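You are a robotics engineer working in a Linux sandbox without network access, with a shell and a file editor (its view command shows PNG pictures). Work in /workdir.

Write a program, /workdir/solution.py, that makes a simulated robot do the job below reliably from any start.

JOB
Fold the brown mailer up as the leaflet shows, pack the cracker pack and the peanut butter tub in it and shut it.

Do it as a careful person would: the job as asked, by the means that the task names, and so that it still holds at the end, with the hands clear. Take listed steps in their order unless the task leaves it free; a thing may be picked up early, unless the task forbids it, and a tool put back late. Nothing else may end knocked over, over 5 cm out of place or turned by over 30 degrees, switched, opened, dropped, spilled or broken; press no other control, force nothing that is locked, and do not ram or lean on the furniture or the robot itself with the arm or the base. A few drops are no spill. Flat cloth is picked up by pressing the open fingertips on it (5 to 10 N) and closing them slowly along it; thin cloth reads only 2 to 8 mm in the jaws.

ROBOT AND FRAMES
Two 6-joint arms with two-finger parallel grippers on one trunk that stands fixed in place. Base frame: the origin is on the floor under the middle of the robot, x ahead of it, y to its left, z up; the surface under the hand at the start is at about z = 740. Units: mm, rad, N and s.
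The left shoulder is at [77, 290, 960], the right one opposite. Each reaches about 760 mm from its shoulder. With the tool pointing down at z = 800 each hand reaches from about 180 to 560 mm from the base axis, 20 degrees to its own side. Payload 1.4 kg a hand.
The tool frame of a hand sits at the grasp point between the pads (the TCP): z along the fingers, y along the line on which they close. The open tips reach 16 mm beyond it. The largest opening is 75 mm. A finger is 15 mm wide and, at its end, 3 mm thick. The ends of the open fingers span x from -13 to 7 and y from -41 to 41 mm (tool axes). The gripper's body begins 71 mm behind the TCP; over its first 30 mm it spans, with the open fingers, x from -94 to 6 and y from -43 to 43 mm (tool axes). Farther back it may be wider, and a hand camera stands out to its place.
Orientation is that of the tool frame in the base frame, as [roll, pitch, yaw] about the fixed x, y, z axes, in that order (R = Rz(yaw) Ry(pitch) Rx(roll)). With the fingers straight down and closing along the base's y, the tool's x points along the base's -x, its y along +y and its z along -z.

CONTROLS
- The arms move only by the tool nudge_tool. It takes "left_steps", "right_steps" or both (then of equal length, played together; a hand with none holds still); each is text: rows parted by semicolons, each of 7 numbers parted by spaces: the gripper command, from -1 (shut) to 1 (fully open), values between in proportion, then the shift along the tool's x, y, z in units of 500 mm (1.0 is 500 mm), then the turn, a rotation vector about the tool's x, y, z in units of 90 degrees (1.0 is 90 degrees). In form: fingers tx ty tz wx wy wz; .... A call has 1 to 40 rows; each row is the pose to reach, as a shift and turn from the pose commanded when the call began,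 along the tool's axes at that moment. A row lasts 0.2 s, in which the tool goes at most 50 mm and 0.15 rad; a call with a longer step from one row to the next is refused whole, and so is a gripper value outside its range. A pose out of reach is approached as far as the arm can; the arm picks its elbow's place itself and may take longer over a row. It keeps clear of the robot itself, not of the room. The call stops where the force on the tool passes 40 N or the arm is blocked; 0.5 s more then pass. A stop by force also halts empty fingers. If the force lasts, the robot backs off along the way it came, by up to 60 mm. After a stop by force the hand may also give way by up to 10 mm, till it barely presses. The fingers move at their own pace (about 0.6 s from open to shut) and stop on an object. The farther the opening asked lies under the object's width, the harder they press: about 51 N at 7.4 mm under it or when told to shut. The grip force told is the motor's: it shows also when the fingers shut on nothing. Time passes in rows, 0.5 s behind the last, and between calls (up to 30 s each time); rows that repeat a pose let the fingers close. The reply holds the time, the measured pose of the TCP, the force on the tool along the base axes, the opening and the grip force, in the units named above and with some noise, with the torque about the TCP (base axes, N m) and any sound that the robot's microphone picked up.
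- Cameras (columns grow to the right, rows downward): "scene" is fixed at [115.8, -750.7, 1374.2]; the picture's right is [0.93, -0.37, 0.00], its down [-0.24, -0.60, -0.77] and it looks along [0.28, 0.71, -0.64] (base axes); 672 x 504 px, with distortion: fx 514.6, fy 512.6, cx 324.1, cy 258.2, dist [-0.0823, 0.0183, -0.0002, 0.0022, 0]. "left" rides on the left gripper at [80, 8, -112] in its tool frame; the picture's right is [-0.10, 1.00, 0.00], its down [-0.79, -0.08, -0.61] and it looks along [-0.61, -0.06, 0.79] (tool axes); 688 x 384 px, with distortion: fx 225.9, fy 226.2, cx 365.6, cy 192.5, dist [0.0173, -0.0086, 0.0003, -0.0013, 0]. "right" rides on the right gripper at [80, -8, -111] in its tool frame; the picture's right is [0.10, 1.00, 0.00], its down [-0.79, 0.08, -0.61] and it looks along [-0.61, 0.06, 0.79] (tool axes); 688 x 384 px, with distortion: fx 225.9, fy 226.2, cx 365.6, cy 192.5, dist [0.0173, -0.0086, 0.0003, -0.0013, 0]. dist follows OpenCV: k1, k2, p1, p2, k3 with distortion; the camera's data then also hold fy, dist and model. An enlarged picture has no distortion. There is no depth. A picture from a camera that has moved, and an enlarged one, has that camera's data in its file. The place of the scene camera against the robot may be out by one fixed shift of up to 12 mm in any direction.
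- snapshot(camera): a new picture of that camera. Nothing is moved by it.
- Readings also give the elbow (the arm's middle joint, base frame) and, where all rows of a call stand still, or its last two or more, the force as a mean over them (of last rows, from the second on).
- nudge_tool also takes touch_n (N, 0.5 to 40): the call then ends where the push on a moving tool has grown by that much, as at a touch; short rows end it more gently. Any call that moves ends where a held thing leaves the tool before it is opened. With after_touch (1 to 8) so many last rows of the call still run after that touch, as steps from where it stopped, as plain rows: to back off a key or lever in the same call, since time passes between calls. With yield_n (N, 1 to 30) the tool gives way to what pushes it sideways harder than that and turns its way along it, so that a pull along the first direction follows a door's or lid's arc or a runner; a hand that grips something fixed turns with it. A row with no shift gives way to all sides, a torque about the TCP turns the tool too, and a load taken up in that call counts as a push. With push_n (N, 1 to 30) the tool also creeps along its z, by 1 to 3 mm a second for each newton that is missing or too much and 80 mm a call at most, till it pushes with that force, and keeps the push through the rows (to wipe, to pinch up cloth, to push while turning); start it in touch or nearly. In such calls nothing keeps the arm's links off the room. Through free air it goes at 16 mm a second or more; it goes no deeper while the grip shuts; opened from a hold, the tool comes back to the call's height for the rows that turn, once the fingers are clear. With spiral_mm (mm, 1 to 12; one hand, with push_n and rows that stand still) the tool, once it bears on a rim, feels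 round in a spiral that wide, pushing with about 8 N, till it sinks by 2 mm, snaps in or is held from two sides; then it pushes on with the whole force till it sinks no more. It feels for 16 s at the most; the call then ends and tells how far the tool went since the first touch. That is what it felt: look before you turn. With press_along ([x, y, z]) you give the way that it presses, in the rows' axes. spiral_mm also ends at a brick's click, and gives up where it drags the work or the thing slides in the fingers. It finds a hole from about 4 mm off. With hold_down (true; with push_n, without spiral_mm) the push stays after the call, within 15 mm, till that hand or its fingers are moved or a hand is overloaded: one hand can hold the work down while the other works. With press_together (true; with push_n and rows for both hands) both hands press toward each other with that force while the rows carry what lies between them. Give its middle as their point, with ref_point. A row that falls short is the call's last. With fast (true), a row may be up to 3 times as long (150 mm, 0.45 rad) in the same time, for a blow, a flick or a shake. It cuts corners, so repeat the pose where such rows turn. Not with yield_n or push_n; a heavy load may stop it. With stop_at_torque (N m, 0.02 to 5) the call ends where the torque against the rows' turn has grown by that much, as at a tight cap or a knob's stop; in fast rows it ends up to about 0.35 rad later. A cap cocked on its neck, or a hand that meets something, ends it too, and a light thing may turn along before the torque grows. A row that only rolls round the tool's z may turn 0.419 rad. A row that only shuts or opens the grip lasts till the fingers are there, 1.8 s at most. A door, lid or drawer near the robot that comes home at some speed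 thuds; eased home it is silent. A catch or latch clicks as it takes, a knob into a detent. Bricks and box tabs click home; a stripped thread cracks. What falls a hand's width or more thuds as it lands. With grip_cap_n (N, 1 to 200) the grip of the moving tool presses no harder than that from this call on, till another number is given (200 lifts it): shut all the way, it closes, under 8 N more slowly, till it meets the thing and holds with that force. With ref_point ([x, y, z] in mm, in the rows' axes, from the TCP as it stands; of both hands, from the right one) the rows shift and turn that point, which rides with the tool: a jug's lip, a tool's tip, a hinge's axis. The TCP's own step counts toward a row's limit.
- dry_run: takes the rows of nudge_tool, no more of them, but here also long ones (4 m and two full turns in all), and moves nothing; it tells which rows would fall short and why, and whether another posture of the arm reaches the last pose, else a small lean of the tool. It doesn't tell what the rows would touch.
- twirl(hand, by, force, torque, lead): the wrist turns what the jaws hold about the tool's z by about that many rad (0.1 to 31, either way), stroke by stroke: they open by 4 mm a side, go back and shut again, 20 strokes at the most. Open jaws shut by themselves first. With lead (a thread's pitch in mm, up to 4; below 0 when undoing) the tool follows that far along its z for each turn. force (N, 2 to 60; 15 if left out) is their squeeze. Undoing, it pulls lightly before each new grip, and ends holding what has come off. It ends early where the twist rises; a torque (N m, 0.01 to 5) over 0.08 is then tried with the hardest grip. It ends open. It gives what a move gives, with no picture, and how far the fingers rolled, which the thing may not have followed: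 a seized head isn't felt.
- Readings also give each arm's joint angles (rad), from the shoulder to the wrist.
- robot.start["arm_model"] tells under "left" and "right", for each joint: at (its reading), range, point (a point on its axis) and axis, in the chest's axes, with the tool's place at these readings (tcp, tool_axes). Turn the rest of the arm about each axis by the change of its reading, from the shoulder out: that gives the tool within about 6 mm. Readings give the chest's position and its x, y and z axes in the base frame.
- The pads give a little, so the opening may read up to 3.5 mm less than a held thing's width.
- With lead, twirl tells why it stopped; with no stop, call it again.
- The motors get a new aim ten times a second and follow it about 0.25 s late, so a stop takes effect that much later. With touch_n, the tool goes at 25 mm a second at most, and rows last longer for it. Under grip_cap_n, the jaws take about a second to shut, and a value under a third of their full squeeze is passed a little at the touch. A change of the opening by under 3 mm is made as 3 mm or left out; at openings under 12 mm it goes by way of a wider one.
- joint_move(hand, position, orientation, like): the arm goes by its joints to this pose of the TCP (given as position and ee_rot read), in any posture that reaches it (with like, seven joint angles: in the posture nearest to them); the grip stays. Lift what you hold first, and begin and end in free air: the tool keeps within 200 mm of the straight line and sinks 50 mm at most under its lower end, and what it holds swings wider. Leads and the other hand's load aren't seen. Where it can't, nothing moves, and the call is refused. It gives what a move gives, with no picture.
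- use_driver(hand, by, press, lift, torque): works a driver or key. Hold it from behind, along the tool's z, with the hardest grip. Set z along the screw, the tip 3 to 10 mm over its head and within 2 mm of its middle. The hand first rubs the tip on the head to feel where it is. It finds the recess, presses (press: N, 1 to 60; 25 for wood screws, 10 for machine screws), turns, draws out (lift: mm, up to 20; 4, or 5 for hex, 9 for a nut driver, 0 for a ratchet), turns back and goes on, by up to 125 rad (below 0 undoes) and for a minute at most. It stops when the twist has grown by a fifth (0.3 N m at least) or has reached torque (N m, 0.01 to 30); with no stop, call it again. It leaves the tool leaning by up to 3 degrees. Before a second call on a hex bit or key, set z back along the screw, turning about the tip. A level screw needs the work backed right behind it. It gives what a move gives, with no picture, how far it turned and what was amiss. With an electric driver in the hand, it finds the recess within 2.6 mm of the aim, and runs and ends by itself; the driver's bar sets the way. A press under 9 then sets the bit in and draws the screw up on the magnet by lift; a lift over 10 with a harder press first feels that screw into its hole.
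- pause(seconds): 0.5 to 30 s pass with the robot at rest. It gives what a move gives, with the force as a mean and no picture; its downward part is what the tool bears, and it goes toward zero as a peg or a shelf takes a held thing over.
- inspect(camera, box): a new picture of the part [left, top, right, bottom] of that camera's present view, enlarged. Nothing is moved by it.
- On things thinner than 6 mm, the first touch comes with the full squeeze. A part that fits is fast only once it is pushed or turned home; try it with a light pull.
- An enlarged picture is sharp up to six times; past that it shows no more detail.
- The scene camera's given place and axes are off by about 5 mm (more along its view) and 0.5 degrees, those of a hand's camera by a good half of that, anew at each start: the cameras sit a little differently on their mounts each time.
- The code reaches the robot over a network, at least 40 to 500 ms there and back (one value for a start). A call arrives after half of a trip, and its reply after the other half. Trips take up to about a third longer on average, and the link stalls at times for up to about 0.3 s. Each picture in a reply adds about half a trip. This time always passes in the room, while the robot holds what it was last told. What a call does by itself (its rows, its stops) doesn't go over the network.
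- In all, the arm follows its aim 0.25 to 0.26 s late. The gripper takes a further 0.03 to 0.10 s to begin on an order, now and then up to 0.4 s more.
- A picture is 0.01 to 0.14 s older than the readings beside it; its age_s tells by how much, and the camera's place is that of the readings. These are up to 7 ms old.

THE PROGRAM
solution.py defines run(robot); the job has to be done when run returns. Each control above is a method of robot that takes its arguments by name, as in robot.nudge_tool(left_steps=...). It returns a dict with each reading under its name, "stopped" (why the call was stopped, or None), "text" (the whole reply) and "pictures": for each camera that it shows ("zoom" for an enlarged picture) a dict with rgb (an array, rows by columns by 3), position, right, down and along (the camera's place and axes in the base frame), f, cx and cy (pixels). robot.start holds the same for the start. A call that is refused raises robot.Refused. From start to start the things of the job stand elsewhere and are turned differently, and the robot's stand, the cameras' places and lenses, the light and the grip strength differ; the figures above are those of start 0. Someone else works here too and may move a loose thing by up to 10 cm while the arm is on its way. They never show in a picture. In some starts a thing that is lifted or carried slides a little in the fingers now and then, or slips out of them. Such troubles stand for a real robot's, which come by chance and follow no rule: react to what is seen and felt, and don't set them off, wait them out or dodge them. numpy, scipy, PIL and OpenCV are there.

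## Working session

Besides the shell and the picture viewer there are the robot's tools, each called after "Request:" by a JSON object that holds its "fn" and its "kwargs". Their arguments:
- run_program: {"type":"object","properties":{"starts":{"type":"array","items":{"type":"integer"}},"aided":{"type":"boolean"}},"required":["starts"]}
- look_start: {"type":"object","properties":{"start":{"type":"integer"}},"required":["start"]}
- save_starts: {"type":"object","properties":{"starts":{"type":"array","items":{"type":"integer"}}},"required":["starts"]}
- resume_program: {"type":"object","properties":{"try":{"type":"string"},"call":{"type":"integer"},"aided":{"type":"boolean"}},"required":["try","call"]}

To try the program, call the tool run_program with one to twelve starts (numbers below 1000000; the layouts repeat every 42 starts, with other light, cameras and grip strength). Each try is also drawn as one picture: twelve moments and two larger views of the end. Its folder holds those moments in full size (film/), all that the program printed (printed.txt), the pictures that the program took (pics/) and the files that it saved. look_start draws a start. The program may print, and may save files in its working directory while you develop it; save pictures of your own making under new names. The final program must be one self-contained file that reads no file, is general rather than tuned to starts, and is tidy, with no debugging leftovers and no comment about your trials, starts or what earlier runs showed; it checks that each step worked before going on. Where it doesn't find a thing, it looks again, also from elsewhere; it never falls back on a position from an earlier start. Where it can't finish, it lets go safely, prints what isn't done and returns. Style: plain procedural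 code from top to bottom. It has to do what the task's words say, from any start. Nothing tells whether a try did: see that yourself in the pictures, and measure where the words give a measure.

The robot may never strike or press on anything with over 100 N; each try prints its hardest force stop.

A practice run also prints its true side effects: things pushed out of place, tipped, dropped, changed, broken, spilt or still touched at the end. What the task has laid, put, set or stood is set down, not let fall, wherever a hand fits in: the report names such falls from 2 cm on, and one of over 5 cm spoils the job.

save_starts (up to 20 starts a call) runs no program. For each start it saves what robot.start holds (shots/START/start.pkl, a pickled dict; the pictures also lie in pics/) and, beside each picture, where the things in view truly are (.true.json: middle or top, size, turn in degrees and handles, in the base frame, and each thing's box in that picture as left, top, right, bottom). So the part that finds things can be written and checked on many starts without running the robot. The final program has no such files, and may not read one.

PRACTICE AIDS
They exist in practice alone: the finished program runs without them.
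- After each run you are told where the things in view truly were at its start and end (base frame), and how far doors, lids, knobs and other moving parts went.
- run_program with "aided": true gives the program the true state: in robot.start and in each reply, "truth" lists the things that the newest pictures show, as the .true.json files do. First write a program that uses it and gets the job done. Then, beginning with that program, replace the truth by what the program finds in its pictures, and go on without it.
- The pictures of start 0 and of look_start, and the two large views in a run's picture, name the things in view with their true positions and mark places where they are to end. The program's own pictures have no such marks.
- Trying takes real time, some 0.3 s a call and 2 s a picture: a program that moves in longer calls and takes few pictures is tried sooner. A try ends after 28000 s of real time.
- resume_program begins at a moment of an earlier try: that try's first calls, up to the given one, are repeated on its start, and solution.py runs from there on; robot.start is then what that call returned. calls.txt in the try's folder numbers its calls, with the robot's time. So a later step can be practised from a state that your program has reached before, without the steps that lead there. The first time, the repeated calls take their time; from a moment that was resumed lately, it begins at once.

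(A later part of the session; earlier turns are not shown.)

```bash
cd /workdir; cat src/f_hands.py src/g_survey.py src/h_walls.py
```

```text
# ---------------------------------------------------------------- hand poses and plain moves

ON_TABLE = pose((0, 0, TABLE))
VIEWPOINTS = ((-30, 155, 130, 35, 20, 10), (-50, 130, 170, 15, 10, 15), (-10, 190, 150, 60, 25, 10))
LID_VIEWPOINTS = ((-100, 165, 200, 100, 35, 0), (-20, 280, 190, 20, 10, 10), (10, 180, 290, 20, 10, 20))


def other(hand):
    return HANDS[1 - HANDS.index(hand)]


def polar(radius, degrees):
    return radius * np.array([np.cos(np.radians(degrees)), np.sin(np.radians(degrees))])


def fold(name):
    return state['folds'].get(name, 0.0)


def mailer_place():
    return state['x'][BLOCK['mailer']].copy()


def spot(hand, u, w, z, yaw=0.0, out=0.0, lean=0.0, frame=None):
    """The pose with the fingertips at u, w (towards the hand's own side) and z of the mailer.

    In degrees: yaw turns the fingers' heel inwards, out tips the hand to its own side, lean tips it to the robot.
    """
    s = SIDE[hand]
    R = turn('zyx', -s * yaw, -lean, -s * out) @ DOWN
    return (mailer_pose() if frame is None else frame) @ pose(np.array([u, s * w, z]) - R @ TIP, R)


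def raised(T, height):
    return pose((0, 0, height)) @ T


def backed(T, distance):
    return T @ pose((0, 0, -distance))


def within_reach(hand, T):
    """T, tipped about the fingertips towards the shoulder as far as the arm needs."""
    tip = carry(T, TIP)
    axis = np.cross(tip - (60, 300 * SIDE[hand], 0), (0, 0, 1))
    tipped = {degrees: pose(tip, spin(np.radians(degrees) * axis / np.linalg.norm(axis))) @ pose(-tip) @ T for degrees in range(0, 50, 2)}
    return tipped[max(tipped, key=lambda degrees: min(joint_margin(hand, tipped[degrees]), 0.13) - degrees / 400)]


def pushing(hand, T, force):
    """The aim for pushing at T with a force given along u, w and z."""
    return pressing(hand, T, mailer_pose()[:3, :3] @ np.multiply(force, (1, SIDE[hand], 1)))


def press_down(goals, newtons):
    """Lands the fingertips gently on their places and leaves them pressing there."""
    move({hand: raised(T, 18) for hand, T in goals.items()}, step=25)
    move({hand: [T, pressing(hand, T, (0, 0, -newtons))] for hand, T in goals.items()}, step=6)


def lift_off(hands, height):
    move({hand: [tool(hand), raised(tool(hand), 12), within_reach(hand, raised(tool(hand), height))] for hand in hands}, step=20)


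def shut_on_card(hands):
    move({hand: [(aimed(hand), 0)] * 5 for hand in hands}, grip_cap_n=200)
    return all(state['reply'][hand + '_opening'] > 1.2 for hand in hands)


def let_go(hands, opening):
    """Takes the load off the arms, so that they don't spring away, and opens the hands."""
    move({hand: [tool(hand)] * 2 for hand in hands}, step=8)
    move({hand: [(aimed(hand), opening)] * 5 for hand in hands}, grip_cap_n=200)


def stand_back(hands=HANDS, viewpoint=VIEWPOINTS[0]):
    move({hand: (within_reach(hand, spot(hand, *viewpoint)), 0) for hand in hands})
    resync(hands)


def measure(ranges=None, hands=HANDS, viewpoints=VIEWPOINTS):
    """Takes the hands back and looks at the mailer, from other places too if need be."""
    loosen(4, 2)
    for viewpoint in viewpoints:
        stand_back(hands, viewpoint)
        if look(ranges, hands):
            return
    raise Failure('the mailer can no longer be made out')


# ---------------------------------------------------------------- finding and placing the blank

STATION = 380.0


def find_blank():
    for x, y, yaw in ((330, 130, 35), (300, 200, 60), (380, 110, 15)):
        move({hand: (spot(hand, x, y, 170, yaw, frame=ON_TABLE), 0) for hand in HANDS})
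        views = [take_view(camera) for camera in HANDS]
        match, place = max((search_blank(view) for view in views), key=lambda pair: pair[0]['score'])
        forget_mailer(place, (18, 18, 5))
        absorb(match)
        if min(match_view(view)['support'] for view in views) > 0.3:
            for view in views:
                absorb(match_view(view))
            state['station'] = np.clip(STATION, mailer_place()[0] - 35, mailer_place()[0] + 10)
            return
        state['x'][:60], state['P'] = np.r_[ARM_MEAN, ARM_MEAN], np.diag(np.r_[ARM_SPREAD, ARM_SPREAD, np.ones(9)] ** 2)
    raise Failure('the mailer was not found')


def survey(*viewpoints):
    """Looks at the flat blank from several poses, which also tells how far off the arms' readings are."""
    for viewpoint in viewpoints:
        frame = pose(mailer_pose()[:3, 3])
        move({hand: (within_reach(hand, spot(hand, *viewpoint, frame)), 0) for hand in HANDS})
        look()


def slide_mailer(goal):
    """Drags the blank to goal (x, y, turn) under both hands' fingertips, which turn along with it."""
    frames = [pose((x, y, TABLE), turn('z', heading)) for x, y, heading in np.linspace(mailer_place(), goal, 6)]
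    touch = {hand: np.clip(3 * SIDE[hand] * mailer_place()[2], 0, 100) for hand in HANDS}
    paths = {hand: [within_reach(hand, spot(hand, u, 145, CARD, 35, 12, 0, frame)) for frame in frames] for hand, u in touch.items()}
    move({hand: (within_reach(hand, raised(path[0], 100)), 0) for hand, path in paths.items()})
    press_down({hand: path[0] for hand, path in paths.items()}, 9)
    pulls = {hand: carry(path[-1], TIP) - carry(path[-2], TIP) for hand, path in paths.items()}
    move({hand: [pressing(hand, T, 5 * pulls[hand] / (np.linalg.norm(pulls[hand]) + 1.5) - (0, 0, 9)) for T in path[1:]]
          for hand, path in paths.items()}, step=12)
    for _ in range(2):
        misses = {hand: (carry(path[-1], TIP) - carry(tool(hand), TIP)) * (1, 1, 0) for hand, path in paths.items()}
        move({hand: pose(np.clip(miss, -15, 15)) @ aimed(hand) for hand, miss in misses.items()}, step=6)
    left, right = (carry(tool(hand), TIP)[:2] for hand in HANDS)
    heading = np.degrees(np.arctan2(right[0] - left[0], left[1] - right[1]) - np.arctan2(touch['right'] - touch['left'], 290))
    lift_off(HANDS, 90)
    forget_mailer((*(left + right) / 2 - polar(sum(touch.values()) / 2, heading), heading), (7, 7, 4))


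def off_station(tolerance):
    return (abs(mailer_place() - (state['station'], 0, 0)) > tolerance).any()


def square_blank():
    """Lays the blank straight before the robot, short of the leaflet behind it and of the table's edge."""
    for viewpoints in (((-30, 130, 70, 0, 40, 0), (20, 130, 140, 40, 4, 20)), ((20, 150, 60, 70, 10, -10),), VIEWPOINTS[:1]):
        if off_station((10, 12, 3)):
            slide_mailer((state['station'], 0, 0))
        survey(*viewpoints)


def keep_station():
    """Slides the blank back if it has strayed from where the hands can work on it."""
    for _ in range(4):
        if not off_station((18, 25, 7)):
            return
        slide_mailer((state['station'], 0, 0))
        measure()
    raise Failure('the mailer could not be laid straight')


# ---------------------------------------------------------------- raising flat panels

def about_crease(T, name, degrees):
    """T carried round with a panel as that is turned on by so many degrees."""
    _, point, axis, _ = PANELS[name]
    crease = mailer_pose() @ panel_poses(state['folds'])[name] @ pose((*point, CARD / 2))
    return crease @ pose(rotation=spin(np.radians(degrees) * np.r_[axis, 0.0])) @ inverse(crease) @ T


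def prise(hand, astride, name, length):
    """Lifts a flat panel: one finger presses behind its crease, the other grips its edge, and the wrist turns."""
    place = inverse(mailer_pose()) @ astride
    thumb = min((TIP + (0, 39, 0), TIP - (0, 39, 0)), key=lambda p: np.linalg.norm(carry(place, p)[:2]))
    inward = astride[:3, :3] @ (thumb - TIP) / 39
    move({hand: (raised(astride, 90), 75)})
    move({hand: raised(astride, 10)}, step=25)
    settle({hand: raised(astride, 8)}, 1.0)
    lag = (carry(aimed(hand), TIP) - carry(tool(hand), TIP)) * (1, 1, 0)
    move({hand: [pose(lag) @ astride, pressing(hand, astride, (0, 0, -18), 0.35 * thumb + 0.65 * TIP)]}, step=5)
    leaning = pressing(hand, astride, 3 * inward - (0, 0, 18), (thumb + TIP) / 2)
    move({hand: [leaning] + [(leaning, length - 3.5)] * 2}, step=8, grip_cap_n=200)
    start = pose(carry(tool(hand), TIP) - carry(astride, TIP) + (0, 0, 2)) @ astride
    arc = [about_crease(start, name, angle) for angle in np.linspace(0, 50, 16)]
    arc = arc[:8] + [T for T in arc[8:] if joint_margin(hand, T) > 0.08]
    move({hand: [(pressing(hand, T, 3 * inward - (0, 0, 19), thumb), length - 8.5) for T in arc]}, step=6, grip_cap_n=12)
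    set_grip(hand, 75)
    move({hand: [tool(hand), raised(arc[-2], 22), raised(arc[6], 60), raised(astride, 100)]}, step=15)


def push_over(hand, at, crease, length, start, stiffness, newtons, dwell):
    """Takes a raised panel by its edge with the pad of one finger and folds it flat onto its neighbour.

    at(s, z, opening) is the hand's pose with that finger s out from the mailer's middle and z high;
    stiffness is the force at the edge for each degree that the crease is strained.
    """
    inward = carry(at(0, 0, 0), TIP) - carry(at(1, 0, 0), TIP)

    def pad_at(s, z, opening, force=(0, 0)):
        return pressing(hand, at(s, z, opening), force[0] * inward - (0, 0, force[1])), opening

    overlap = min(15, length * np.sin(np.radians(start)) - 6)
    path = []
    for degrees in np.r_[np.linspace(start, 90, 8), 105, 120, 135, 150, 165, 176]:
        spring = stiffness * min(degrees - start, 11 + 0.4 * degrees) * (1 if degrees <= 90 else 1.3)
        force = polar(spring, degrees - 90) + polar(np.interp(degrees, (35, 70), (3.5, 0)), degrees)
        s, z = polar(length, degrees) + (1, -overlap) if degrees <= 90 else polar(length - 16, degrees) + (0, 3)
        path.append(pad_at(crease + s, z, np.interp(degrees, (25, 75), (75, 32)), force))
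    s, z = polar(length, start) + (crease + 9, -overlap)
    move({hand: [pad_at(s, 95, 75), pad_at(s, z + 12, 75)]}, step=25)
    move({hand: at(s, z, 75)}, step=7)
    settle({hand: at(s, z, 75)})
    flat = crease - length + 16
    move({hand: path + [pad_at(flat + 4, 5, 32, (0, newtons))] * dwell
          + [pad_at(flat, 8, 32), pad_at(flat + 12, 40, 32), pad_at(crease + 8, 60, 50), pad_at(crease + 14, 100, 50)]}, step=7)


def prise_up(hand, astride, name, length, least):
    """Prises a flat panel till it stays high enough for a finger to get hold of."""
    for _ in range(5):
        keep_station()
        if fold(name) > least:
            return
        prise(hand, astride(), name, length)
        measure({name: (0, 48)})
    if fold(name) <= 11:
        raise Failure('the %s panel could not be lifted' % name)


def fold_back_ear(hand):
    """Folds a back ear right over onto its wall, from where it springs back to upright."""
    name, holder = hand + ' back ear', other(hand)
    lean = np.interp(state['station'], (330, 410), (18, 26))

    def at(s, z, opening):
        return spot(hand, 95, *((s, z) - polar(opening / 2, -10)), 0, 10, lean)

    for attempt in range(3):
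        prise_up(hand, lambda: spot(hand, 92, 135, 2.5, 0, 2.2, lean), name, 61.5, 13 + 5 * attempt)
        hold = spot(holder, 95, 40, CARD, 0, 15, lean)
        move({holder: raised(hold, 100)})
        press_down({holder: hold}, 18)
        push_over(hand, at, 105, 61.5, fold(name), 0.03, 4, 1 + 3 * attempt)
        lift_off([holder], 100)
        measure({name: (0, 111)})
        if fold(name) > 83:
            return
    raise Failure('the %s does not stay up' % name)


# ---------------------------------------------------------------- the front wall and its ears

def fold_front_wall():
    """Folds the front wall right over onto the floor, from where it springs back to upright."""
    def at(s, z, opening):
        return spot('right', opening / 2 - s, 65, z, 90, 25)

    for attempt in range(3):
        prise_up('right', lambda: spot('right', -99.5, 50, 2, 90, 8, 2.2), 'front', 68, 18.5 + 2 * attempt)
        hold = spot('left', 30, 55, CARD, 90, 25)
        move({'left': raised(hold, 110), 'right': spot('right', -100, 90, 110, 90, 20)})
        press_down({'left': hold}, 25)
        push_over('right', at, 66.5, 68, min(fold('front'), 85), 0.085, 18, 10 + 10 * attempt)
        lift_off(['left'], 110)
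        measure({'front': (9, 111), 'left front ear': (-69, 9), 'right front ear': (-69, 9)})
        if fold('front') > 86:
            state['station'] = min(state['station'], STATION)
            return
    raise Failure('the front wall does not stay up')


def on_front_wall(hand, w):
    return spot(hand, -72.5, w, 42, 90, 27, 8)


def hold_front_wall(hand):
    grasp = on_front_wall(hand, 63)
    move({hand: [(raised(grasp, 60), 40), raised(grasp, 35)]})
    move({hand: grasp}, step=15)
    set_grip(hand, 0)
    move({hand: pressing(hand, tool(hand), (0, 0, -10))}, step=8)


def ear_jaws(hand, degrees, z=38):
    """One finger behind a front ear that stands at this angle, the other in front of the wall."""
    w, u = polar(42, degrees) + (105, -72) + polar(6, degrees - 90)
    front = min(u, -86)
    return spot(hand, (u + front) / 2, w, z, 90, 27, 4), u - front


def fold_front_ear(hand):
    """Sweeps a front ear round with one finger and squeezes it against the wall, which the other hand holds."""
    name, holder = hand + ' front ear', other(hand)
    for attempt in range(3):
        keep_station()
        start, shut = fold(name) - 22, on_front_wall(hand, 64)
        hold_front_wall(holder)
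        move({hand: [ear_jaws(hand, start, 100), ear_jaws(hand, start, 75)]}, step=30)
        move({hand: [ear_jaws(hand, degrees) for degrees in np.linspace(start, 165, 12)]}, step=8)
        move({hand: [(shut, 20)] + [(shut, 0)] * (3 + 3 * attempt) + [(shut, 22)] * 2
              + [ear_jaws(hand, degrees) for degrees in (165, 150, 130, 110, 90, 70)] + [ear_jaws(hand, 70, 100)]}, step=12)
        move({holder: pressing(holder, about_crease(tool(holder), 'front', 7.5), (0, 0, -10))}, step=4)
        let_go([holder], 36)
        lift_off([holder], 60)
        measure({'front': (60, 102), name: (-60, 111)})
        if fold(name) > 83:
            return
    raise Failure('the %s does not stay in' % name)


# ---------------------------------------------------------------- the back wall

def ear_grip():
    """The u and z at which the back ears are pinched."""
    return polar(54, fold('back') + 46) + (66.5, 1.5)


def least_lean():
    """The farther out the back ears are, the more the hands have to lean to reach them."""
    return np.interp(mailer_place()[0] + ear_grip()[0], (388, 476, 515, 540), (-14, -3, 6, 14))


def take_back_ears(hands, lean):
    u, z = ear_grip()
    grasps = {hand: spot(hand, u, 105, z, lean=lean) for hand in hands}
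    move({hand: (within_reach(hand, raised(T, 60)), 36) for hand, T in grasps.items()})
    move({hand: [within_reach(hand, raised(T, 35)), T] for hand, T in grasps.items()}, step=15)
    settle(grasps)
    return shut_on_card(hands)


def leave_back_ears(hands):
    let_go(hands, 36)
    move({hand: [backed(tool(hand), 45), pose((0, 20 * SIDE[hand], 30)) @ backed(tool(hand), 60)] for hand in hands}, step=20)


def turn_back_wall(hands, degrees, goal):
    """Turns the wall by the ears that are held and, as the lid leaves the table, draws the mailer to goal.

    Pressing down keeps the floor on the table, but it opposes the turn until the grip has passed over the crease.
    """
    start, paths = mailer_place(), {hand: [] for hand in hands}
    for share in np.linspace(0, 1, 9):
        angle, (x, y, heading) = fold('back') + share * (degrees - fold('back')), start + share ** 2 * (goal - start)
        drawn = pose((x, y, TABLE), turn('z', heading)) @ inverse(mailer_pose())
        force = (0, 0, -np.interp(angle, (35, 60, 80), (2, 6, 15)) / len(hands))
        for hand in hands:
            paths[hand].append(pressing(hand, drawn @ about_crease(tool(hand), 'back', angle - fold('back')), force))
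    move(paths, step=6)
    state['folds'] = {'lid': -5.0, 'flap': 0.0, **state['folds'], 'back': degrees}
    state['x'][BLOCK['mailer']] = goal
    loosen(np.linalg.norm(goal - start) / 8, np.linalg.norm(goal - start) / 25)


def hold_back_wall():
    """Leaves the left hand holding the back wall just short of upright and the mailer down."""
    for _ in range(3):
        keep_station()
        lean = least_lean()
        if take_back_ears(HANDS, lean):
            state['station'] = STATION
            turn_back_wall(HANDS, min(62, fold('back') + 50 - lean), np.array([STATION, 0, 0]))
            leave_back_ears(['left'])
            measure({'back': (15, 75)}, ['left'])
            if fold('back') > 38 and take_back_ears(['left'], max(fold('back') - 55, least_lean())):
                break
        leave_back_ears(HANDS)
        measure({'back': (0, 45)})
    else:
        raise Failure('the back wall could not be raised')
    leave_back_ears(['right'])
    stand_back(['right'])
    for _ in range(4):
        turn_back_wall(['left'], 87.3, mailer_place())
        measure({'back': (70, 100)}, ['right'])
        if 85.5 < fold('back') < 88.5:
            return
    if not 82 < fold('back') < 91:
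        raise Failure('the back wall could not be held upright')


def make_room_in_front():
    """Too near the robot for work on the front wall: the back wall is raised first, and the mailer drawn out by it.

    The floor is held down while the wall is eased back, or the lid would swing the mailer over.
    """
    if state['station'] < STATION - 12:
        hold_back_wall()
        pause(6)
        hold = spot('right', -40, 45, CARD, 90, 20)
        move({'right': raised(hold, 110)})
        press_down({'right': hold}, 10)
        turn_back_wall(['left'], 54, mailer_place())
        leave_back_ears(['left'])
        lift_off(['right'], 110)
        measure({'back': (24, 60)})
```

```bash
cd /workdir; cat src/i_roll.py src/j_goods.py
```

```text
# ---------------------------------------------------------------- rolling the side walls

OUTER, INNER = 1, -1


def astride_side(hand, w, z, out=0.0):
    """Across the middle of a side, leaning well away from the upright lid."""
    return spot(hand, 1, w, z, 0, out, 29)


def finger_at(hand, which, w, z, opening, out, inward=0, down=0):
    """The aim and opening that put the outer or the inner fingertip at w and z, pushing inwards and down."""
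    w, z = (w, z) - which * polar(opening / 2, -out)
    force = mailer_pose()[:3, :3] @ (0, -SIDE[hand] * inward, -down)
    return pressing(hand, astride_side(hand, w, z, out), force, TIP + (0, which * SIDE[hand] * opening / 2, 0)), opening


def finger_place(hand, which):
    tip = TIP + (0, which * SIDE[hand] * state['reply'][hand + '_opening'] / 2, 0)
    return carry(inverse(mailer_pose()) @ tool(hand), tip) * (1, SIDE[hand], 1)


def raise_side(hand, tilt):
    """The other hand tips the tray, so that a finger gets under the side's edge and can raise it."""
    keeper = other(hand)
    level, edge = aimed(keeper), mailer_pose() @ pose((0, SIDE[keeper] * 108, 0))
    move({keeper: edge @ pose(rotation=turn('x', tilt * SIDE[hand])) @ inverse(edge) @ level}, step=5)
    move({hand: [finger_at(hand, OUTER, 280, 90, 75, 40), finger_at(hand, OUTER, 275, 24, 75, 40)]}, step=25)
    move({hand: [finger_at(hand, OUTER, 268, 9, 75, 40), finger_at(hand, OUTER, 234, 9, 75, 40)]}, step=8)
    move({keeper: level, hand: finger_at(hand, OUTER, 234, 18, 75, 40)}, step=5)
    move({hand: [finger_at(hand, OUTER, *polar(radius, degrees) + (108.3, 1.5), 75, out, 3 * np.sin(np.radians(degrees)))
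                 for radius, degrees, out in ((127, 22, 40), (124, 45, 40), (114, 65, 35), (100, 80, 27), (90, 89, 20))]}, step=8)


def break_top_crease(hand):
    """Pushes just above the narrow top strip, which a push on the far edge would leave straight.

    If the strip comes to rest on the back wall's end, that wall is eased back a little; if the finger slides down, it starts higher.
    """
    push = [finger_at(hand, OUTER, w, z, 75, 20, inward, down)
            for w, z, inward, down in ((105, 89, 6, 4), (101, 87, 8, 9), (96, 83, 7, 14), (92, 77, 4, 15))]
    for attempt in range(3):
        move({hand: raised(aimed(hand), 90 + 3 * attempt - finger_place(hand, OUTER)[2])}, step=5)
        move({hand: [raised(T, 3 * attempt * share) for (T, _), share in zip(push, (1, 1, 0.5, 0))]}, step=2.5)
        _, w, z = finger_place(hand, OUTER)
        if z > 71 and w < 92 and 'back' not in state['latched']:
            move({hand: finger_at(hand, OUTER, 94, 79, 75, 20, 2, 4)}, step=5)
            turn_back_wall([other(hand)], fold('back') - 3, mailer_place())
            move({hand: push[-1]}, step=5)
        if finger_place(hand, OUTER)[1] < 92:
            break
        move({hand: [finger_at(hand, OUTER, w, z, 75, 20) for w, z in ((118, 78), (116, 98), (103, 98))]}, step=6)
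    else:
        raise Failure('the top of the %s wall could not be bent' % hand)
    move({hand: [finger_at(hand, OUTER, w, z, 75, out)
                 for w, z, out in ((92, 76, 20), (105, 90, 20), (150, 90, 30), (175, 110, 30), (180, 160, 30))]}, step=12)


def stand_side_up(hand):
    """Leaves a side sprung halfway back, with its inner wall pointing up."""
    outer, top = hand + ' outer', hand + ' top'
    for tilt in (6.5, 8, 9.5):
        raise_side(hand, tilt)
        break_top_crease(hand)
        state['folds'] = {**state['folds'], outer: 50.0, top: 52.0, hand + ' inner': 3.0}
        loosen(6, 3)
        look({outer: (0, 90), top: (0, 66)}, [hand])
        if fold(outer) > 35 and fold(top) > 30:
            return
    raise Failure('the %s side could not be raised' % hand)


def roll_inner_wall(hand):
    """Takes the inner wall over the ears and down with the inner finger, while the outer one meets the outer wall.

    The fingertip keeps its distance from the crease, as it would drag the tray along rather than slide on the card.
    """
    move({hand: [finger_at(hand, INNER, 200, 165, 40, 35), finger_at(hand, INNER, 190, 111, 40, 35)]}, step=20)
    move({hand: [finger_at(hand, INNER, w, z, opening, out, down=down) for w, z, opening, out, down in (
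        (140, 112, 60, 35, 0), (107, 119, 70, 35, 0), (75, 110, 75, 35, 1), (55, 92, 75, 30, 2), (48, 72, 75, 25, 2),
        (51, 52, 68, 15, 3), (59, 36, 57, 5, 3), (68, 26, 46, 0, 3), (77, 20, 36, 0, 3), (85, 18, 27, 0, 0),
        (92, 18, 19, 0, -2))]}, step=7)


def seat_tabs(hand):
    """Squeezes the double wall lightly till the tabs stand over their slots, then slides the grip down till they click."""
    for _ in range(3):
        move({hand: [tool(hand)] * 2}, step=8)
        for _ in range(6):
            set_grip(hand, 14)
            if set_grip(hand, 8.5) < 9.6 and state['reply'][hand + '_grip_force'] < 14:
                break
        start = tool(hand)
        for newtons in (14, 20):
            if state['clicks'] < 2:
                move({hand: [pushing(hand, start, (0, 0, -newtons))] * 2}, step=4)
        if state['clicks'] >= 2:
            return True
        let_go([hand], 16)
        move({hand: astride_side(hand, 104, 20)}, step=5)
    return False


def hold_side_wall(hand):
    grasp = astride_side(hand, 105, 28)
    move({hand: [(backed(grasp, 95), 45), backed(grasp, 60)]})
    move({hand: grasp}, step=15)
    if not shut_on_card([hand]):
        raise Failure('the %s wall could not be held' % hand)
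    move({hand: pushing(hand, tool(hand), (0, 0, -15))}, step=6)


def leave_side_wall(hand):
    let_go([hand], 40)
    move({hand: backed(tool(hand), 90)}, step=15)


def roll_side(hand):
    stand_side_up(hand)
    state['clicks'] = 0
    roll_inner_wall(hand)
    latched = seat_tabs(hand)
    leave_side_wall(hand)
    if not latched:
        raise Failure('the tabs of the %s wall did not click into their slots' % hand)
    fast = {'front': 89.5, 'back': 88.0, hand + ' front ear': 90.0, hand + ' back ear': 90.0,
            hand + ' outer': 90.0, hand + ' top': 80.5, hand + ' inner': 99.5}
    state['folds'] = {**state['folds'], **fast}
    state['latched'].update(fast)


def change_holder():
    measure(hands=['right'])
    hold_side_wall('right')
    leave_back_ears(['left'])
    measure(hands=['left'])


def press_top(hand):
    """Presses the top strip level, which sets the tabs deep in their slots."""
    top = spot(hand, 0, 102, 72, 90, -5, 20)
    move({hand: (raised(top, 70), 0)})
    move({hand: raised(top, 15)}, step=25)
    settle({hand: raised(top, 12)})
    lag = pose((carry(aimed(hand), TIP) - carry(tool(hand), TIP)) * (1, 1, 0))
    move({hand: [lag @ top] + [lag @ pressing(hand, top, (0, 0, -16))] * 8}, step=6)
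    lift_off([hand], 70)
    stand_back([hand])
    state['folds'] = {**state['folds'], hand + ' top': 86.5, hand + ' inner': 93.5}


# ---------------------------------------------------------------- the goods

PACK, TUB = 'cracker pack', 'peanut butter tub'
GRIP_HEIGHT = 4.0
RING = np.array([polar(1, degrees) for degrees in range(0, 360, 15)])
GOODS = {
    PACK: {'outline': np.array([(56, 28), (-56, 28), (-56, -28), (56, -28.0)]), 'width': 56, 'coloured': (0, 19),
           'hue': -1, 'hand': 'right', 'berth': 26},
    TUB: {'outline': 26 * RING, 'width': 52, 'coloured': (17, 24), 'hue': 1, 'hand': 'left', 'berth': 57}}


def footprint(name, place):
    return GOODS[name]['outline'] @ turn('z', place[2])[:2, :2].T + place[:2]


def on_level(view, where, height):
    """Where the rays through these pixels meet the level at this height."""
    T = camera_pose(view)
    rays = np.c_[where, np.ones(len(where))] @ np.linalg.inv(view['K']).T @ T[:3, :3].T
    return T[:2, 3] + rays[:, :2] * ((height - T[2, 3]) / np.minimum(rays[:, 2], -0.05))[:, None]


def fit_good(view, name, contour, base):
    """The place (x, y, turn) that explains an outline in the picture, and the misfit in millimetres."""
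    low, high = base + np.array(GOODS[name]['coloured'])
    eye, points = camera_pose(view)[:3, 3], on_level(view, contour, high)
    near_hidden = sample(cv2.dilate(view['hidden'], np.ones((5, 5)), borderValue=1), contour, 1.0) > 0.5
    clear = ~near_hidden[(points @ RING.T).argmax(0)]
    extent = (points @ RING.T).max(0)[clear]

    def misses(place):
        top = footprint(name, place)
        outline = np.vstack([top, eye[:2] + (top - eye[:2]) * (eye[2] - high) / (eye[2] - low)])
        return np.r_[(outline @ RING[clear].T).max(0) + place[3] - extent, 0.7 * place[3], 1e-3 * place[2]]

    if clear.sum() < 12:
        return None, np.inf
    fits = [least_squares(misses, (*points.mean(0), heading, 0), loss='soft_l1') for heading in (-60, 0, 60)]
    best = min(fits, key=lambda fit: fit.cost)
    return best.x[:3], np.sqrt(np.mean(best.fun ** 2))


def spot_good(view, name, near, radius, base):
    """The place of a good whose underside is at the height base, within radius of near; None if it doesn't show."""
    hue, found = GOODS[name]['hue'] * view['hue'], [(None, np.inf)]
    around = cv2.medianBlur(cv2.resize(np.uint8(np.clip(hue * 40 + 128, 0, 255)), None, fx=0.125, fy=0.125), 41)
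    contrast = hue - (cv2.resize(around, hue.shape[::-1]) - 128.0) / 40
    for level in (0.45, 0.7, 1.0):
        mask = cv2.morphologyEx(np.uint8((contrast > level) & (view['hidden'] < 0.5)), cv2.MORPH_CLOSE, np.ones((3, 3)))
        for contour in cv2.findContours(mask, cv2.RETR_EXTERNAL, cv2.CHAIN_APPROX_NONE)[0]:
            contour = np.float32(contour[:, 0])
            hull = cv2.convexHull(np.float32(on_level(view, contour, base + 20)))
            size = cv2.contourArea(hull) / cv2.contourArea(np.float32(GOODS[name]['outline']))
            if len(contour) > 25 and 0.5 < size < 2 and np.linalg.norm(hull[:, 0].mean(0) - near[:2]) < radius:
                found.append(fit_good(view, name, contour, base))
    place, misfit = min(found, key=lambda pair: pair[1])
    return place if misfit < 3.5 else None


def find_good(name):
    """Searches the table on the good's own side."""
    hand = GOODS[name]['hand']
    for x, y, z, lean in ((350, 350, 190, 20), (350, 480, 190, 20), (400, 290, 170, 30), (300, 310, 200, 0)):
        move({hand: (spot(hand, x, y, z, 0, 0, lean, ON_TABLE), 0)})
        place = spot_good(take_view(hand), name, (450, SIDE[hand] * 370), 330, TABLE)
        if place is not None:
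            return place
    raise Failure('the %s was not found' % name)


def over_good(name, place, height):
    """The hand across a good at place, its fingertips at this height, turned the way that the arm reaches best."""
    hand = GOODS[name]['hand']

    def across(yaw, level):
        return within_reach(hand, spot(hand, 0, 0, 0, yaw, frame=pose((*place[:2], level))))

    def ease(yaw):
        T = across(yaw, TABLE + 70)
        return min(joint_margin(hand, T), 0.4) - T[2, 2] - abs(yaw - 90) / 1000

    yaws = -SIDE[hand] * place[2] % 180 - np.array([0, 180]) if name == PACK else (90, 60, 30)
    return across(max(yaws, key=ease), height)


def holding(name):
    hand = GOODS[name]['hand']
    return state['opening'][hand] == 0 and abs(state['reply'][hand + '_opening'] - GOODS[name]['width']) < 6


def pick_up(name, place):
    """Takes a good from the table, looking at it from close by first, as it may have been moved."""
    hand = GOODS[name]['hand']
    for attempt in range(8):
        move({hand: (over_good(name, place, TABLE + 70) @ pose((-20, 0, 0)), 75)})
        resync([hand])
        seen = spot_good(take_view(hand), name, place, 150, TABLE)
        steady = seen is not None and np.linalg.norm(seen[:2] - place[:2]) < 15
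        place = find_good(name) if seen is None else seen
        if steady:
            grasp = over_good(name, place, TABLE + GRIP_HEIGHT)
            move({hand: raised(grasp, 36)}, step=25)
            settle({hand: raised(grasp, 34)})
            lag = (carry(aimed(hand), TIP) - carry(tool(hand), TIP)) * (1, 1, 0)
            move({hand: pose(lag) @ raised(grasp, -8 - attempt)}, step=6)
            set_grip(hand, 0, 12)
            move({hand: raised(grasp, 18)}, step=8)
            if holding(name):
                return
            set_grip(hand, 75)
            lift_off([hand], 60)
    raise Failure('the %s could not be picked up' % name)


def put_down(name, path):
    """Lowers a held good along path and, if it has got there, opens a little. Then the hand goes back up."""
    hand = GOODS[name]['hand']
    move({hand: path}, step=8)
    arrived = carry(tool(hand), TIP)[2] < carry(path[-1], TIP)[2] + 12
    if arrived:
        set_grip(hand, GOODS[name]['width'] + 10)
    move({hand: [raised(path[-1], 30), within_reach(hand, raised(path[-1], 85))]}, step=15)
    return arrived


def set_aside(name):
    """Sets a held good on the table, well clear of the blank."""
    hand = GOODS[name]['hand']
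    place = np.array([420, SIDE[hand] * (340 + GOODS[name]['outline'].max()), 90])
    move({hand: over_good(name, place, max(carry(tool(hand), TIP)[2], TABLE + 22))}, step=20)
    put_down(name, [over_good(name, place, TABLE + GRIP_HEIGHT)])


def clear_away(name):
    """Sets a good farther out if it lies where the blank's side will be worked on. Gives its place."""
    place = find_good(name)
    for _ in range(4):
        if (SIDE[GOODS[name]['hand']] * footprint(name, place)[:, 1]).min() > 320:
            return place
        pick_up(name, place)
        set_aside(name)
        place = find_good(name)
    raise Failure('the %s could not be moved out of the way' % name)


def over_tray(hand, w):
    """Above the tray, and so far to the front that the wrist stays clear of the upright lid."""
    return spot(hand, -35, w, 98, 90)


def beside_tray(hand):
    return spot(hand, -30, 300, 130, 60)


def spot_in_tray(name):
    """The good's u, w and turn in the tray, seen from over_tray; None if it isn't there."""
    hand = GOODS[name]['hand']
    place = spot_good(take_view(hand), name, mailer_place(), 110, TABLE + CARD)
    if place is not None:
        u, v, _ = carry(inverse(mailer_pose()), (*place[:2], TABLE))
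        return np.array([u, SIDE[hand] * v, (place[2] - mailer_place()[2]) % 180 - 90])


def lay_in_tray(name):
    hand, berth = GOODS[name]['hand'], GOODS[name]['berth']
    look(cameras=[hand])
    tip = carry(tool(hand), TIP)
    seen = spot_good(take_view(hand), name, tip, 70, tip[2] - GRIP_HEIGHT)
    offset = 0.0 if seen is None else np.clip((tip[:2] - seen[:2]) @ mailer_pose()[:2, 1] * SIDE[hand], -30, 30)
    entry, goal = (spot(hand, 4, w + offset, CARD + GRIP_HEIGHT + 2, 90, 0, 10) for w in (berth + 6, berth))
    move({hand: [raised(entry, 80), raised(entry, 35)]}, step=15)
    arrived = put_down(name, [raised(entry, 4), goal])
    move({hand: over_tray(hand, berth + 20)}, step=20)
    return arrived


def pack_good(name, place):
    """Lays a good on the tray's floor, so that the lid's wings and flap can go in beside it."""
    hand = GOODS[name]['hand']
    for _ in range(4):
        move({side: beside_tray(side) for side in HANDS})
        pick_up(name, place)
        way = [spot(hand, -35, w, z, 90) for w, z in ((310, 22), (230, 22), (190, 98))]
        if move({hand: way + [over_tray(hand, GOODS[name]['berth'])]}, step=25) and holding(name):
            lay_in_tray(name)
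        if holding(name):
            move({hand: way[::-1]}, step=25)
            set_aside(name)
        else:
            move({hand: (over_tray(hand, GOODS[name]['berth'] + 20), 75)})
            packed = spot_in_tray(name) is not None
            move({hand: [over_tray(hand, 190), beside_tray(hand)]})
            if packed:
                return
        place = find_good(name)
    raise Failure('the %s could not be packed' % name)
```

```bash
cd /workdir; cat src/k_lid.py; cat dev/hooks.py
```

```text
# ---------------------------------------------------------------- the lid

WINGS = {hand: hand + ' wing' for hand in HANDS}
TRAY_STATION = np.array([370.0, 0, 0])


def measure_lid(ranges, hands=HANDS):
    measure(ranges, hands, LID_VIEWPOINTS)


def on_panel(hand, name, u, w, tipped, changes):
    """The hand astride a panel, its fingertips at u, w of the flat blank, reaching in over the far edge."""
    panel = mailer_pose() @ panel_poses({**state['folds'], **changes})[name]
    return spot(hand, 0, 0, 0, 90, tipped, frame=panel @ pose((u, SIDE[hand] * w, CARD / 2), turn('y', 90)))


def on_wing(hand, degrees):
    return on_panel(hand, WINGS[hand], 205, 128, 48, {WINGS[hand]: degrees})


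def on_flap(flap, lid):
    return on_panel('right', 'flap', 302, 48, 40, {'flap': flap, 'lid': lid})


def lid_frame(degrees):
    """At the lid's hinge: z along the lid, x out of its back."""
    return mailer_pose() @ panel_poses({**state['folds'], 'lid': degrees})['lid'] @ pose((135.5, 0, CARD / 2), turn('y', 90))


def pinch(grasps):
    move({hand: (backed(T, 70), 45) for hand, T in grasps.items()})
    move(grasps, step=15)
    settle(grasps)
    return shut_on_card(list(grasps))


def unpinch(hands):
    let_go(hands, 30)
    move({hand: backed(aimed(hand), 65) for hand in hands}, step=15)


def keep_tray():
    """Draws the tray back by a side wall if it has strayed from where the hands can work on the lid."""
    for _ in range(2):
        if (abs(mailer_place() - TRAY_STATION) < (22, 22, 5)).all() or fold('lid') > 12:
            return
        if pinch({'right': spot('right', -34, 105, 54, lean=34)}):
            grasp = inverse(mailer_pose()) @ tool('right')
            state['x'][BLOCK['mailer']] = TRAY_STATION
            move({'right': pushing('right', mailer_pose() @ grasp, (0, 0, -2))}, step=6)
            loosen(6, 2)
        unpinch(['right'])
        measure_lid({})


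def bend_wings():
    """Turns each wing far in by its edge, while the other hand steadies the lid, so that a finger gets a hold on its back."""
    for attempt in range(3):
        if min(fold(name) for name in WINGS.values()) > 56:
            return
        keep_tray()
        if pinch({hand: on_wing(hand, fold(WINGS[hand])) for hand in HANDS}):
            for hand in HANDS:
                angles = np.r_[np.linspace(fold(WINGS[hand]), 124, 9), [124] * (18 + 10 * attempt), 105, 85, 65, 46]
                move({hand: [on_wing(hand, degrees) for degrees in angles]}, step=12)
            move({hand: on_wing(hand, 62) for hand in HANDS}, step=12)
        unpinch(HANDS)
        measure_lid({'flap': (fold('flap') - 12, fold('flap') + 6), **{name: (0, 84) for name in WINGS.values()}})
    raise Failure("the lid's wings could not be bent")


def bend_flap():
    """Turns the flap far in by its edge. To spare the wrist, the lid is leant back meanwhile and the tray held down."""
    for attempt in range(3):
        if fold('flap') > 58:
            return
        keep_tray()
        start, most = (fold('flap') + 16, fold('lid') - 4), (122, -40)
        hold = spot('left', -15, 102, 72, 90, 22, 15)
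        move({'left': (raised(hold, 70), 0)})
        press_down({'left': hold}, 14)
        if pinch({'right': on_flap(*start)}):
            there = [pushing('right', on_flap(*angles), (0, 0, -4)) for angles in np.linspace(start, most, 10)]
            back = [on_flap(*angles) for angles in np.linspace(most, (62, 12), 6)]
            move({'right': there + there[-1:] * (18 + 10 * attempt) + back + [on_flap(66, 2)]}, step=12)
        unpinch(['right'])
        lift_off(['left'], 70)
        measure_lid({'lid': (-21, 21), 'flap': (0, 84)})
    raise Failure("the lid's flap could not be bent")


def wing_jaws(hand, wing, behind=1.5, inward=0.0):
    """From the side: one finger on the back of a wing, pushing inwards, the other so far behind the lid."""
    w, depth = polar(36, wing) + (97, 0) + polar(4, wing - 90)
    T = spot(hand, (behind - depth) / 2, w, 72, 90, 68, frame=lid_frame(fold('lid')))
    return pushing(hand, T, (0, -inward, 0)), behind + depth


def sweep_wings(gaps):
    """Sweeps both wings round at once, so that the pushes cancel, and squeezes each to its gap against the lid."""
    starts = {hand: min(fold(WINGS[hand]), 90) - 22 for hand in HANDS}
    jaws = {hand: wing_jaws(hand, starts[hand], 12) for hand in HANDS}
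    move({hand: [(backed(T, 70), opening), backed(T, 40)] for hand, (T, opening) in jaws.items()})
    move(jaws, step=15)
    settle({hand: T for hand, (T, _) in jaws.items()})
    move({hand: [wing_jaws(hand, start + share * (118 - start), behind, 5.5 * share ** 2)
                 for share, behind in ((0.33, 12), (0.66, 12), (0.85, 10), (1, 2))]
          + [wing_jaws(hand, degrees, inward=inward) for degrees, inward in ((135, 4.5), (150, 3))]
          + [(wing_jaws(hand, 162, inward=1)[0], gaps[hand])] * 7 for hand, start in starts.items()}, step=6)
    move({hand: [tool(hand), (tool(hand), 25)] + [wing_jaws(hand, degrees, 8) for degrees in (140, 115, 90, 70)]
          + [backed(wing_jaws(hand, 70, 8)[0], 50)] for hand in HANDS}, step=12)


def tuck_wings():
    """Bends the wings till they stand square to the lid by themselves, and so will pass inside the walls."""
    for gap in (15, 12, 9, 6):
        keep_tray()
        sweep_wings({hand: gap if fold(name) < 84 else 22 for hand, name in WINGS.items()})
        measure_lid({'lid': (-15, 15), **{name: (45, 111) for name in WINGS.values()}})
        if min(fold(name) for name in WINGS.values()) >= 84:
            return
    raise Failure("the lid's wings do not stay in")


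def on_corner(lid, flap, tipped, opening, newtons=0.0):
    """The right hand over the lid's far edge, its nearer fingertip on the back of the flap, pushing along the lid."""
    place = carry(lid_frame(lid) @ pose((0, 0, 128.5), turn('y', -flap)), (3, 0, 42))
    T = spot('right', opening / 2, 20, 0, 90, 37, frame=pose(place, mailer_pose()[:3, :3] @ turn('y', -tipped)))
    return pressing('right', T, -newtons * lid_frame(lid)[:3, 2]), opening


def on_lid(lid, tipped, opening, newtons=0.0):
    """The right hand's farther fingertip on the back of the lid."""
    frame = pose(carry(lid_frame(lid), (3, 0, 90)), mailer_pose()[:3, :3] @ turn('y', -tipped))
    return pushing('right', spot('right', -opening / 2, 20, 0, 90, 37, frame=frame), (0, 0, -newtons)), opening


def squeeze_corner():
    """Pushes the flap down against the upright lid, and closes the fingers on the wedge that the two then make."""
    lid, flap = fold('lid'), fold('flap')
    start = on_corner(lid, flap - 10, -3, 62)[0]
    move({'right': (within_reach('right', backed(start, 40)), 62)})
    move({'right': start}, step=15)
    settle({'right': start})
    move({'right': [on_corner(lid + more, max(flap, degrees), lid + tipped, opening, newtons) for more, degrees, tipped, opening, newtons in (
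        (0, 0, -5, 62, 0), (3, 90, -10, 57, 2.5), (7, 105, -13, 52, 4), (11, 120, -17, 45, 4.5), (12, 124, -17, 42, 3))]}, step=5)


def tuck_flap():
    """Lowers the squeezed corner till the flap is behind the front wall, and lets the flap go while holding the lid."""
    arc = [about_crease(tool('right'), 'lid', degrees) for degrees in np.linspace(0, 72 - fold('lid'), 9)]
    move({'right': [pushing('right', T, (0, 0, -3)) for T in arc[1:]] + [on_lid(72, 28, 55, 1.5), on_lid(73, 15, 75, 1.5)]}, step=6)


def press_lid():
    """Presses the lid home with the farther finger; the hand tips so that the nearer one stays above the front wall."""
    path = [on_lid(degrees, tipped, 75, 4) for degrees, tipped in ((74, 5), (78, -3), (84, -5), (90, -5))]
    move({'right': path + [on_lid(90, -5, 75, 10)] * 15}, step=5)


def flap_tucked():
    return fold('lid') > 62 and fold('flap') > 85


def shut_lid():
    for _ in range(4):
        if flap_tucked():
            move({'right': [(raised(on_lid(fold('lid'), 15, 75)[0], height), 75) for height in (70, 15)]}, step=25)
        else:
            keep_tray()
            squeeze_corner()
            measure_lid({'lid': (-6, 60), 'flap': (45, 147)}, ['left'])
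            if fold('flap') > 112:
                tuck_flap()
                measure_lid({'lid': (24, 87), 'flap': (45, 120)}, ['left'])
        if flap_tucked():
            press_lid()
        set_grip('right', 75)
        lift_off(['right'], 80)
        measure_lid({'lid': (-6, 96), 'flap': (45, 111)})
        if fold('lid') > 86:
            return
    raise Failure('the lid does not stay shut')

# ================================================================ development only
import pickle, os, time, sys, glob, builtins
np.set_printoptions(precision=1, suppress=True, linewidth=220)
DEV = {'calls': 0, 'truth': {}, 'fresh': {}, 'step': 0, 'minmargin': 9, 'shown': {}}
RUN = {'skip': 0, 'depth': 0, 'until': None, 'results': []}
SHORT = {'front wall': 'front', 'back wall': 'back', 'lid': 'lid', 'tuck flap': 'flap'}
for _h in HANDS:
    SHORT.update({_h + ' front ear': _h + ' front ear', _h + ' back ear': _h + ' back ear', _h + ' outer wall': _h + ' outer',
                  _h + ' wall top': _h + ' top', _h + ' inner wall': _h + ' inner', _h + ' lid wing': _h + ' wing'})
ABBR = {n: (n[0].upper() if n != 'flap' else 'T') if ' ' not in n else ''.join(w[0] for w in n.split()) for n in NAMES[1:]}

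def tip_place(hand):
    return carry(inverse(mailer_pose()) @ tool(hand), TIP) * (1, SIDE[hand], 1)

def log(*a):
    with open('log.txt', 'a') as f: builtins.print(*a, file=f)

def print(*a):
    log('>>', *a); builtins.print(*a)

def note_truth(r):
    t = r.get('truth')
    if isinstance(t, dict): t = t['things']
    DEV['fresh'] = {}
    for x in t or []:
        n = x['name'].replace('brown mailer ', '')
        DEV['truth'][SHORT.get(n, n)] = DEV['fresh'][SHORT.get(n, n)] = x

def caller():
    f = sys._getframe(2); names = []
    while f:
        if f.f_code.co_name not in ('call', 'play', 'move', 'wrapped', 'run', '<module>', '<dictcomp>', '<listcomp>') and 'solution' in f.f_code.co_filename: names.append(f.f_code.co_name)
        f = f.f_back
    return '<'.join(names[:2])

class Proxy:
    def __init__(self, robot):
        self.robot = robot; self.start = robot.start; self.Refused = robot.Refused; note_truth(robot.start)
    def __getattr__(self, name):
        def call(**kw):
            try: r = getattr(self.robot, name)(**kw)
            except self.Refused as e:
                DEV['calls'] += 1; log('  REFUSED', DEV['calls'], name, caller(), str(e)[:150]); raise
            DEV['calls'] += 1; DEV['time'] = r.get('time', DEV.get('time'))
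            note_truth(r); trace(r)
            open('texts.txt', 'a').write('#%d %s %s\n%s\n' % (DEV['calls'], name, caller(), r['text'][:1800]))
            if r.get('stopped'): log('  STOP', DEV['calls'], caller(), r['stopped'][8:80])
            for l in r['text'].split('\n'):
                if 'out of reach' in l or 'would meet' in l: log('  REACH', DEV['calls'], caller(), l[:170])
                if l.startswith('heard'): log('  SOUND', DEV['calls'], l[:150])
            return r
        return call

def true_folds():
    return {n: DEV['truth'][n]['now'] for n in NAMES[1:] if n in DEV['truth']}

def true_place():
    m = DEV['truth'].get('brown mailer')
    return np.array([m['centre'][0], m['centre'][1], (m['yaw'] + 270) % 360 - 180]) if m else np.full(3, np.nan)

def true_good(name):
    m = DEV['truth'].get(name)
    return np.array([*m['centre'], m['yaw']]) if m else np.full(4, np.nan)

def angles(everything=False):
    now = true_folds(); new = {n: a for n, a in now.items() if abs(a - DEV['shown'].get(n, 0)) >= 1.5 or everything and abs(a) > 1.5}
    DEV['shown'].update(new)
    return ' '.join('%s=%.0f' % (ABBR[n], a) for n, a in new.items())

def show(tag='', *hands, everything=False):
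    m = DEV['truth'].get('brown mailer', {})
    log(tag, 'c%d' % DEV['calls'], 'box', np.round(true_place()).astype(int) if m else '', ('tilt %s' % m['tilt']) if m.get('tilt') else '', angles(everything), *[(h[0] + str(tip_place(h)) + ' %.1f/%.0fN' % (state['reply'][h + '_opening'], state['reply'][h + '_grip_force'])) for h in hands])

def kept():
    keep = {k: v for k, v in state.items() if k != 'robot'}
    keep['reply'] = {k: v for k, v in keep['reply'].items() if k != 'pictures'}
    return keep

def overlay(view, T, folds):
    im = view['rgb'].copy(); hid = view['hidden'] > .5; im[hid] = im[hid] * .7 + np.array([0, 0, 60])
    e = edges_in_view(view, T, folds)
    if len(e[0]):
        for p, q in zip(place_edges(view, e, T, folds)[2], edge_support(view, T, folds)[0]):
            cv2.circle(im, (int(p[0] * 16), int(p[1] * 16)), 12, (0, 255, 0) if q > .4 else (255, 0, 255), -1, cv2.LINE_AA, 4)
    return im

_open_view, _look, _fit_views, _reading_for, _move, _begin, _spot_good = open_view, look, fit_views, reading_for, move, begin, spot_good
def open_view(picture, camera):
    view = _open_view(picture, camera); view['call'] = DEV['calls']
    RUN.setdefault('views', []).append(view); RUN['views'] = RUN['views'][-2:]
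    pickle.dump((kept(), camera, DEV['truth'], list(DEV['fresh']), picture), open('view_%03d.pkl' % DEV['calls'], 'wb'))
    return view

def fit_views(views, ranges):
    s = _fit_views(views, ranges); RUN['supports'].append(round(float(s), 2)); return s

def look(ranges=None, cameras=HANDS):
    RUN['supports'] = []; t0 = time.process_time(); ok = _look(ranges, cameras); tf = true_folds(); views = RUN['views'][-len(cameras):]
    pickle.dump(([v['call'] for v in views], ranges, caller()), open('look_%03d.pkl' % DEV['calls'], 'wb'))
    for v in views: cv2.imwrite('fit_%03d.jpg' % v['call'], overlay(v, mailer_in(v), state['folds'])[:, :, ::-1])
    log('    look c%d %s' % (DEV['calls'], ''.join(c[0] for c in cameras)), 'ok' if ok else 'BAD', RUN['supports'], '%.0fs' % (time.process_time() - t0), 'err', mailer_place() - true_place(),
        ' '.join('%s=%.0f(%.0f)%s' % (ABBR[n], a, tf.get(n, np.nan), '!!' if abs(a - tf.get(n, a)) > 5 else '') for n, a in state['folds'].items() if n in (ranges or {}) or abs(a - tf.get(n, a)) > 3.5))
    return ok

def spot_good(view, name, near, radius, base):
    p = _spot_good(view, name, near, radius, base); t = true_good(name)
    pickle.dump((view['call'], name, near, radius, base), open('good_%03d.pkl' % DEV['calls'], 'wb'))
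    log('    good c%d %s' % (DEV['calls'], name[:6]), caller(), 'NONE' if p is None else np.r_[p[:2] - t[:2], (p[2] - t[3] + 90) % 180 - 90 if name == PACK else 0], 'true', t)
    return p

def reading_for(hand, T):
    m = joint_margin(hand, T)
    if m < DEV['minmargin']: DEV['minmargin'], DEV['worst'] = m, (hand, joints_for(hand, T))
    return _reading_for(hand, T)

def move(*a, **k):
    DEV['minmargin'] = 9
    r = _move(*a, **k)
    if DEV['minmargin'] < .02: log('  LIMIT', DEV['calls'], DEV['worst'][0], np.round(DEV['worst'][1], 2).tolist(), sys._getframe(1).f_code.co_name, sys._getframe(1).f_lineno)
    if RUN.get('verbose'): show('      mv %s:%d' % (sys._getframe(1).f_code.co_name, sys._getframe(1).f_lineno), *a[0])
    return r

def trace(r):
    if 'left_position' in r: DEV['last'] = {k: v for k, v in r.items() if k.startswith(('left_', 'right_'))}
    if 'last' not in DEV: return
    r = DEV['last']
    T = {h: true_tool(h, pose(r[h + '_position'], Rotation.from_euler('xyz', r[h + '_ee_rot']).as_matrix())) for h in HANDS}
    with open('trace.pkl', 'ab') as f:
        pickle.dump((DEV['calls'], DEV['truth'], list(DEV['fresh']), T, {h: r[h + '_opening'] for h in HANDS}, state['x'][66:].copy()), f)

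def push(h):
    """Force at the tip (mailer axes u, w, z) reckoned from the joints' lag."""
    q = joints_for(h, reading(h)); T, p, ax = arm_chain(h, q)
    J = np.cross(ax, (carry(T, TIP) - p) / 1000); tau = JOINT_STIFFNESS * (joints_for(h, state['command'][h]) - q)
    W = 1 / np.array([.2, .45, .25, .03, .05, .04])
    return mailer_pose()[:3, :3].T @ np.linalg.lstsq(J * W[:, None], tau * W, rcond=None)[0] * (1, SIDE[h], 1)

def tab(h):
    f = true_folds(); a, b, c = np.radians(np.cumsum([f[h + ' outer'], f[h + ' top'], f[h + ' inner']]))
    return 'A%.1f B%.1f C%.1f tab w %.2f z %.2f' % (f[h + ' outer'], f[h + ' top'], f[h + ' inner'], 108.3 + 69 * np.cos(a) + 6.8 * np.cos(b) + 69.9 * np.cos(c), 1.5 + 69 * np.sin(a) + 6.8 * np.sin(b) + 69.9 * np.sin(c) - 1.5 * abs(np.cos(c)))

def begin(robot):
    """On a resumed try: takes the state of the newest mark of this start that has the same time."""
    if robot.start.get('time', 0) < 0.5: return _begin(Proxy(robot))
    start = os.getcwd().split('_start')[-1]
    for f in sorted(glob.glob('/workdir/runs/*_start%s/mark_*.pkl' % start), reverse=True):
        keep, dev, results = pickle.load(open(f, 'rb'))
        r = keep['reply']
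        if abs(dev['time'] - robot.start['time']) < 1.5 and ('left_position' not in robot.start or all(np.linalg.norm(np.subtract(r[h + '_position'], robot.start[h + '_position'])) < 2 for h in HANDS)):
            DEV.update(dev); state.update(keep); state.setdefault("latched", set()); state['robot'] = Proxy(robot); RUN.update(skip=dev['step'], results=results); DEV['step'] = 0
            return log('RESUMED', f)
    raise SystemExit('no mark at %s' % robot.start['time'])

def wrap(name, top):
    inner = globals()[name]
    def wrapped(*a, **k):
        main = RUN['depth'] == 0 and sys._getframe(1).f_code.co_name in ('run', '<dictcomp>')
        if main:
            DEV['step'] += 1
            if DEV['step'] <= RUN['skip']: return RUN['results'][DEV['step'] - 1]
        RUN['depth'] += 1
        try: r = inner(*a, **k)
        finally: RUN['depth'] -= 1
        tag = name + ' ' + ' '.join(x if isinstance(x, str) else ''.join(y[0] for y in x) for x in a if isinstance(x, str) or isinstance(x, (list, tuple)) and x and isinstance(x[0], str))
        if main:
            RUN['results'] = RUN['results'][:DEV['step'] - 1] + [r]
            pickle.dump((kept(), DEV, RUN['results']), open('mark_%03d.pkl' % DEV['calls'], 'wb'))
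            show('== %s t=%.0f' % (tag, DEV['time']), everything=True)
            if RUN['until'] and tag.startswith(RUN['until']): raise Failure('stopped after ' + tag)
        elif top: show('  ' + tag + (' -> %s' % r if isinstance(r, (bool, np.bool_)) else ''))
        return r
    globals()[name] = wrapped

QUIET = ('measure', 'measure_lid', 'look', 'survey', 'shut_on_card')
for _n in re.findall(r'^def (\w+)\(', open(__file__ if '__file__' in globals() else '/workdir/solution.py').read().split('# =====')[0], re.M):
    if _n.startswith(('find_', 'survey', 'clear_', 'square_', 'fold_', 'make_room', 'hold_', 'roll_', 'change_', 'leave_', 'measure', 'pack_', 'bend_', 'shut_', 'prise', 'push_over', 'slide_',
                      'take_back', 'turn_back', 'lift_back', 'raise_', 'break_', 'seat_', 'pick_up', 'put_down', 'lower_', 'squeeze_', 'sweep_', 'press_lid', 'press_top', 'pinch', 'tuck_', 'draw_to', 'lay_in', 'set_aside', 'keep_tray')) and _n != 'prise_up':
        wrap(_n, _n not in QUIET and not _n.startswith('find_'))
```

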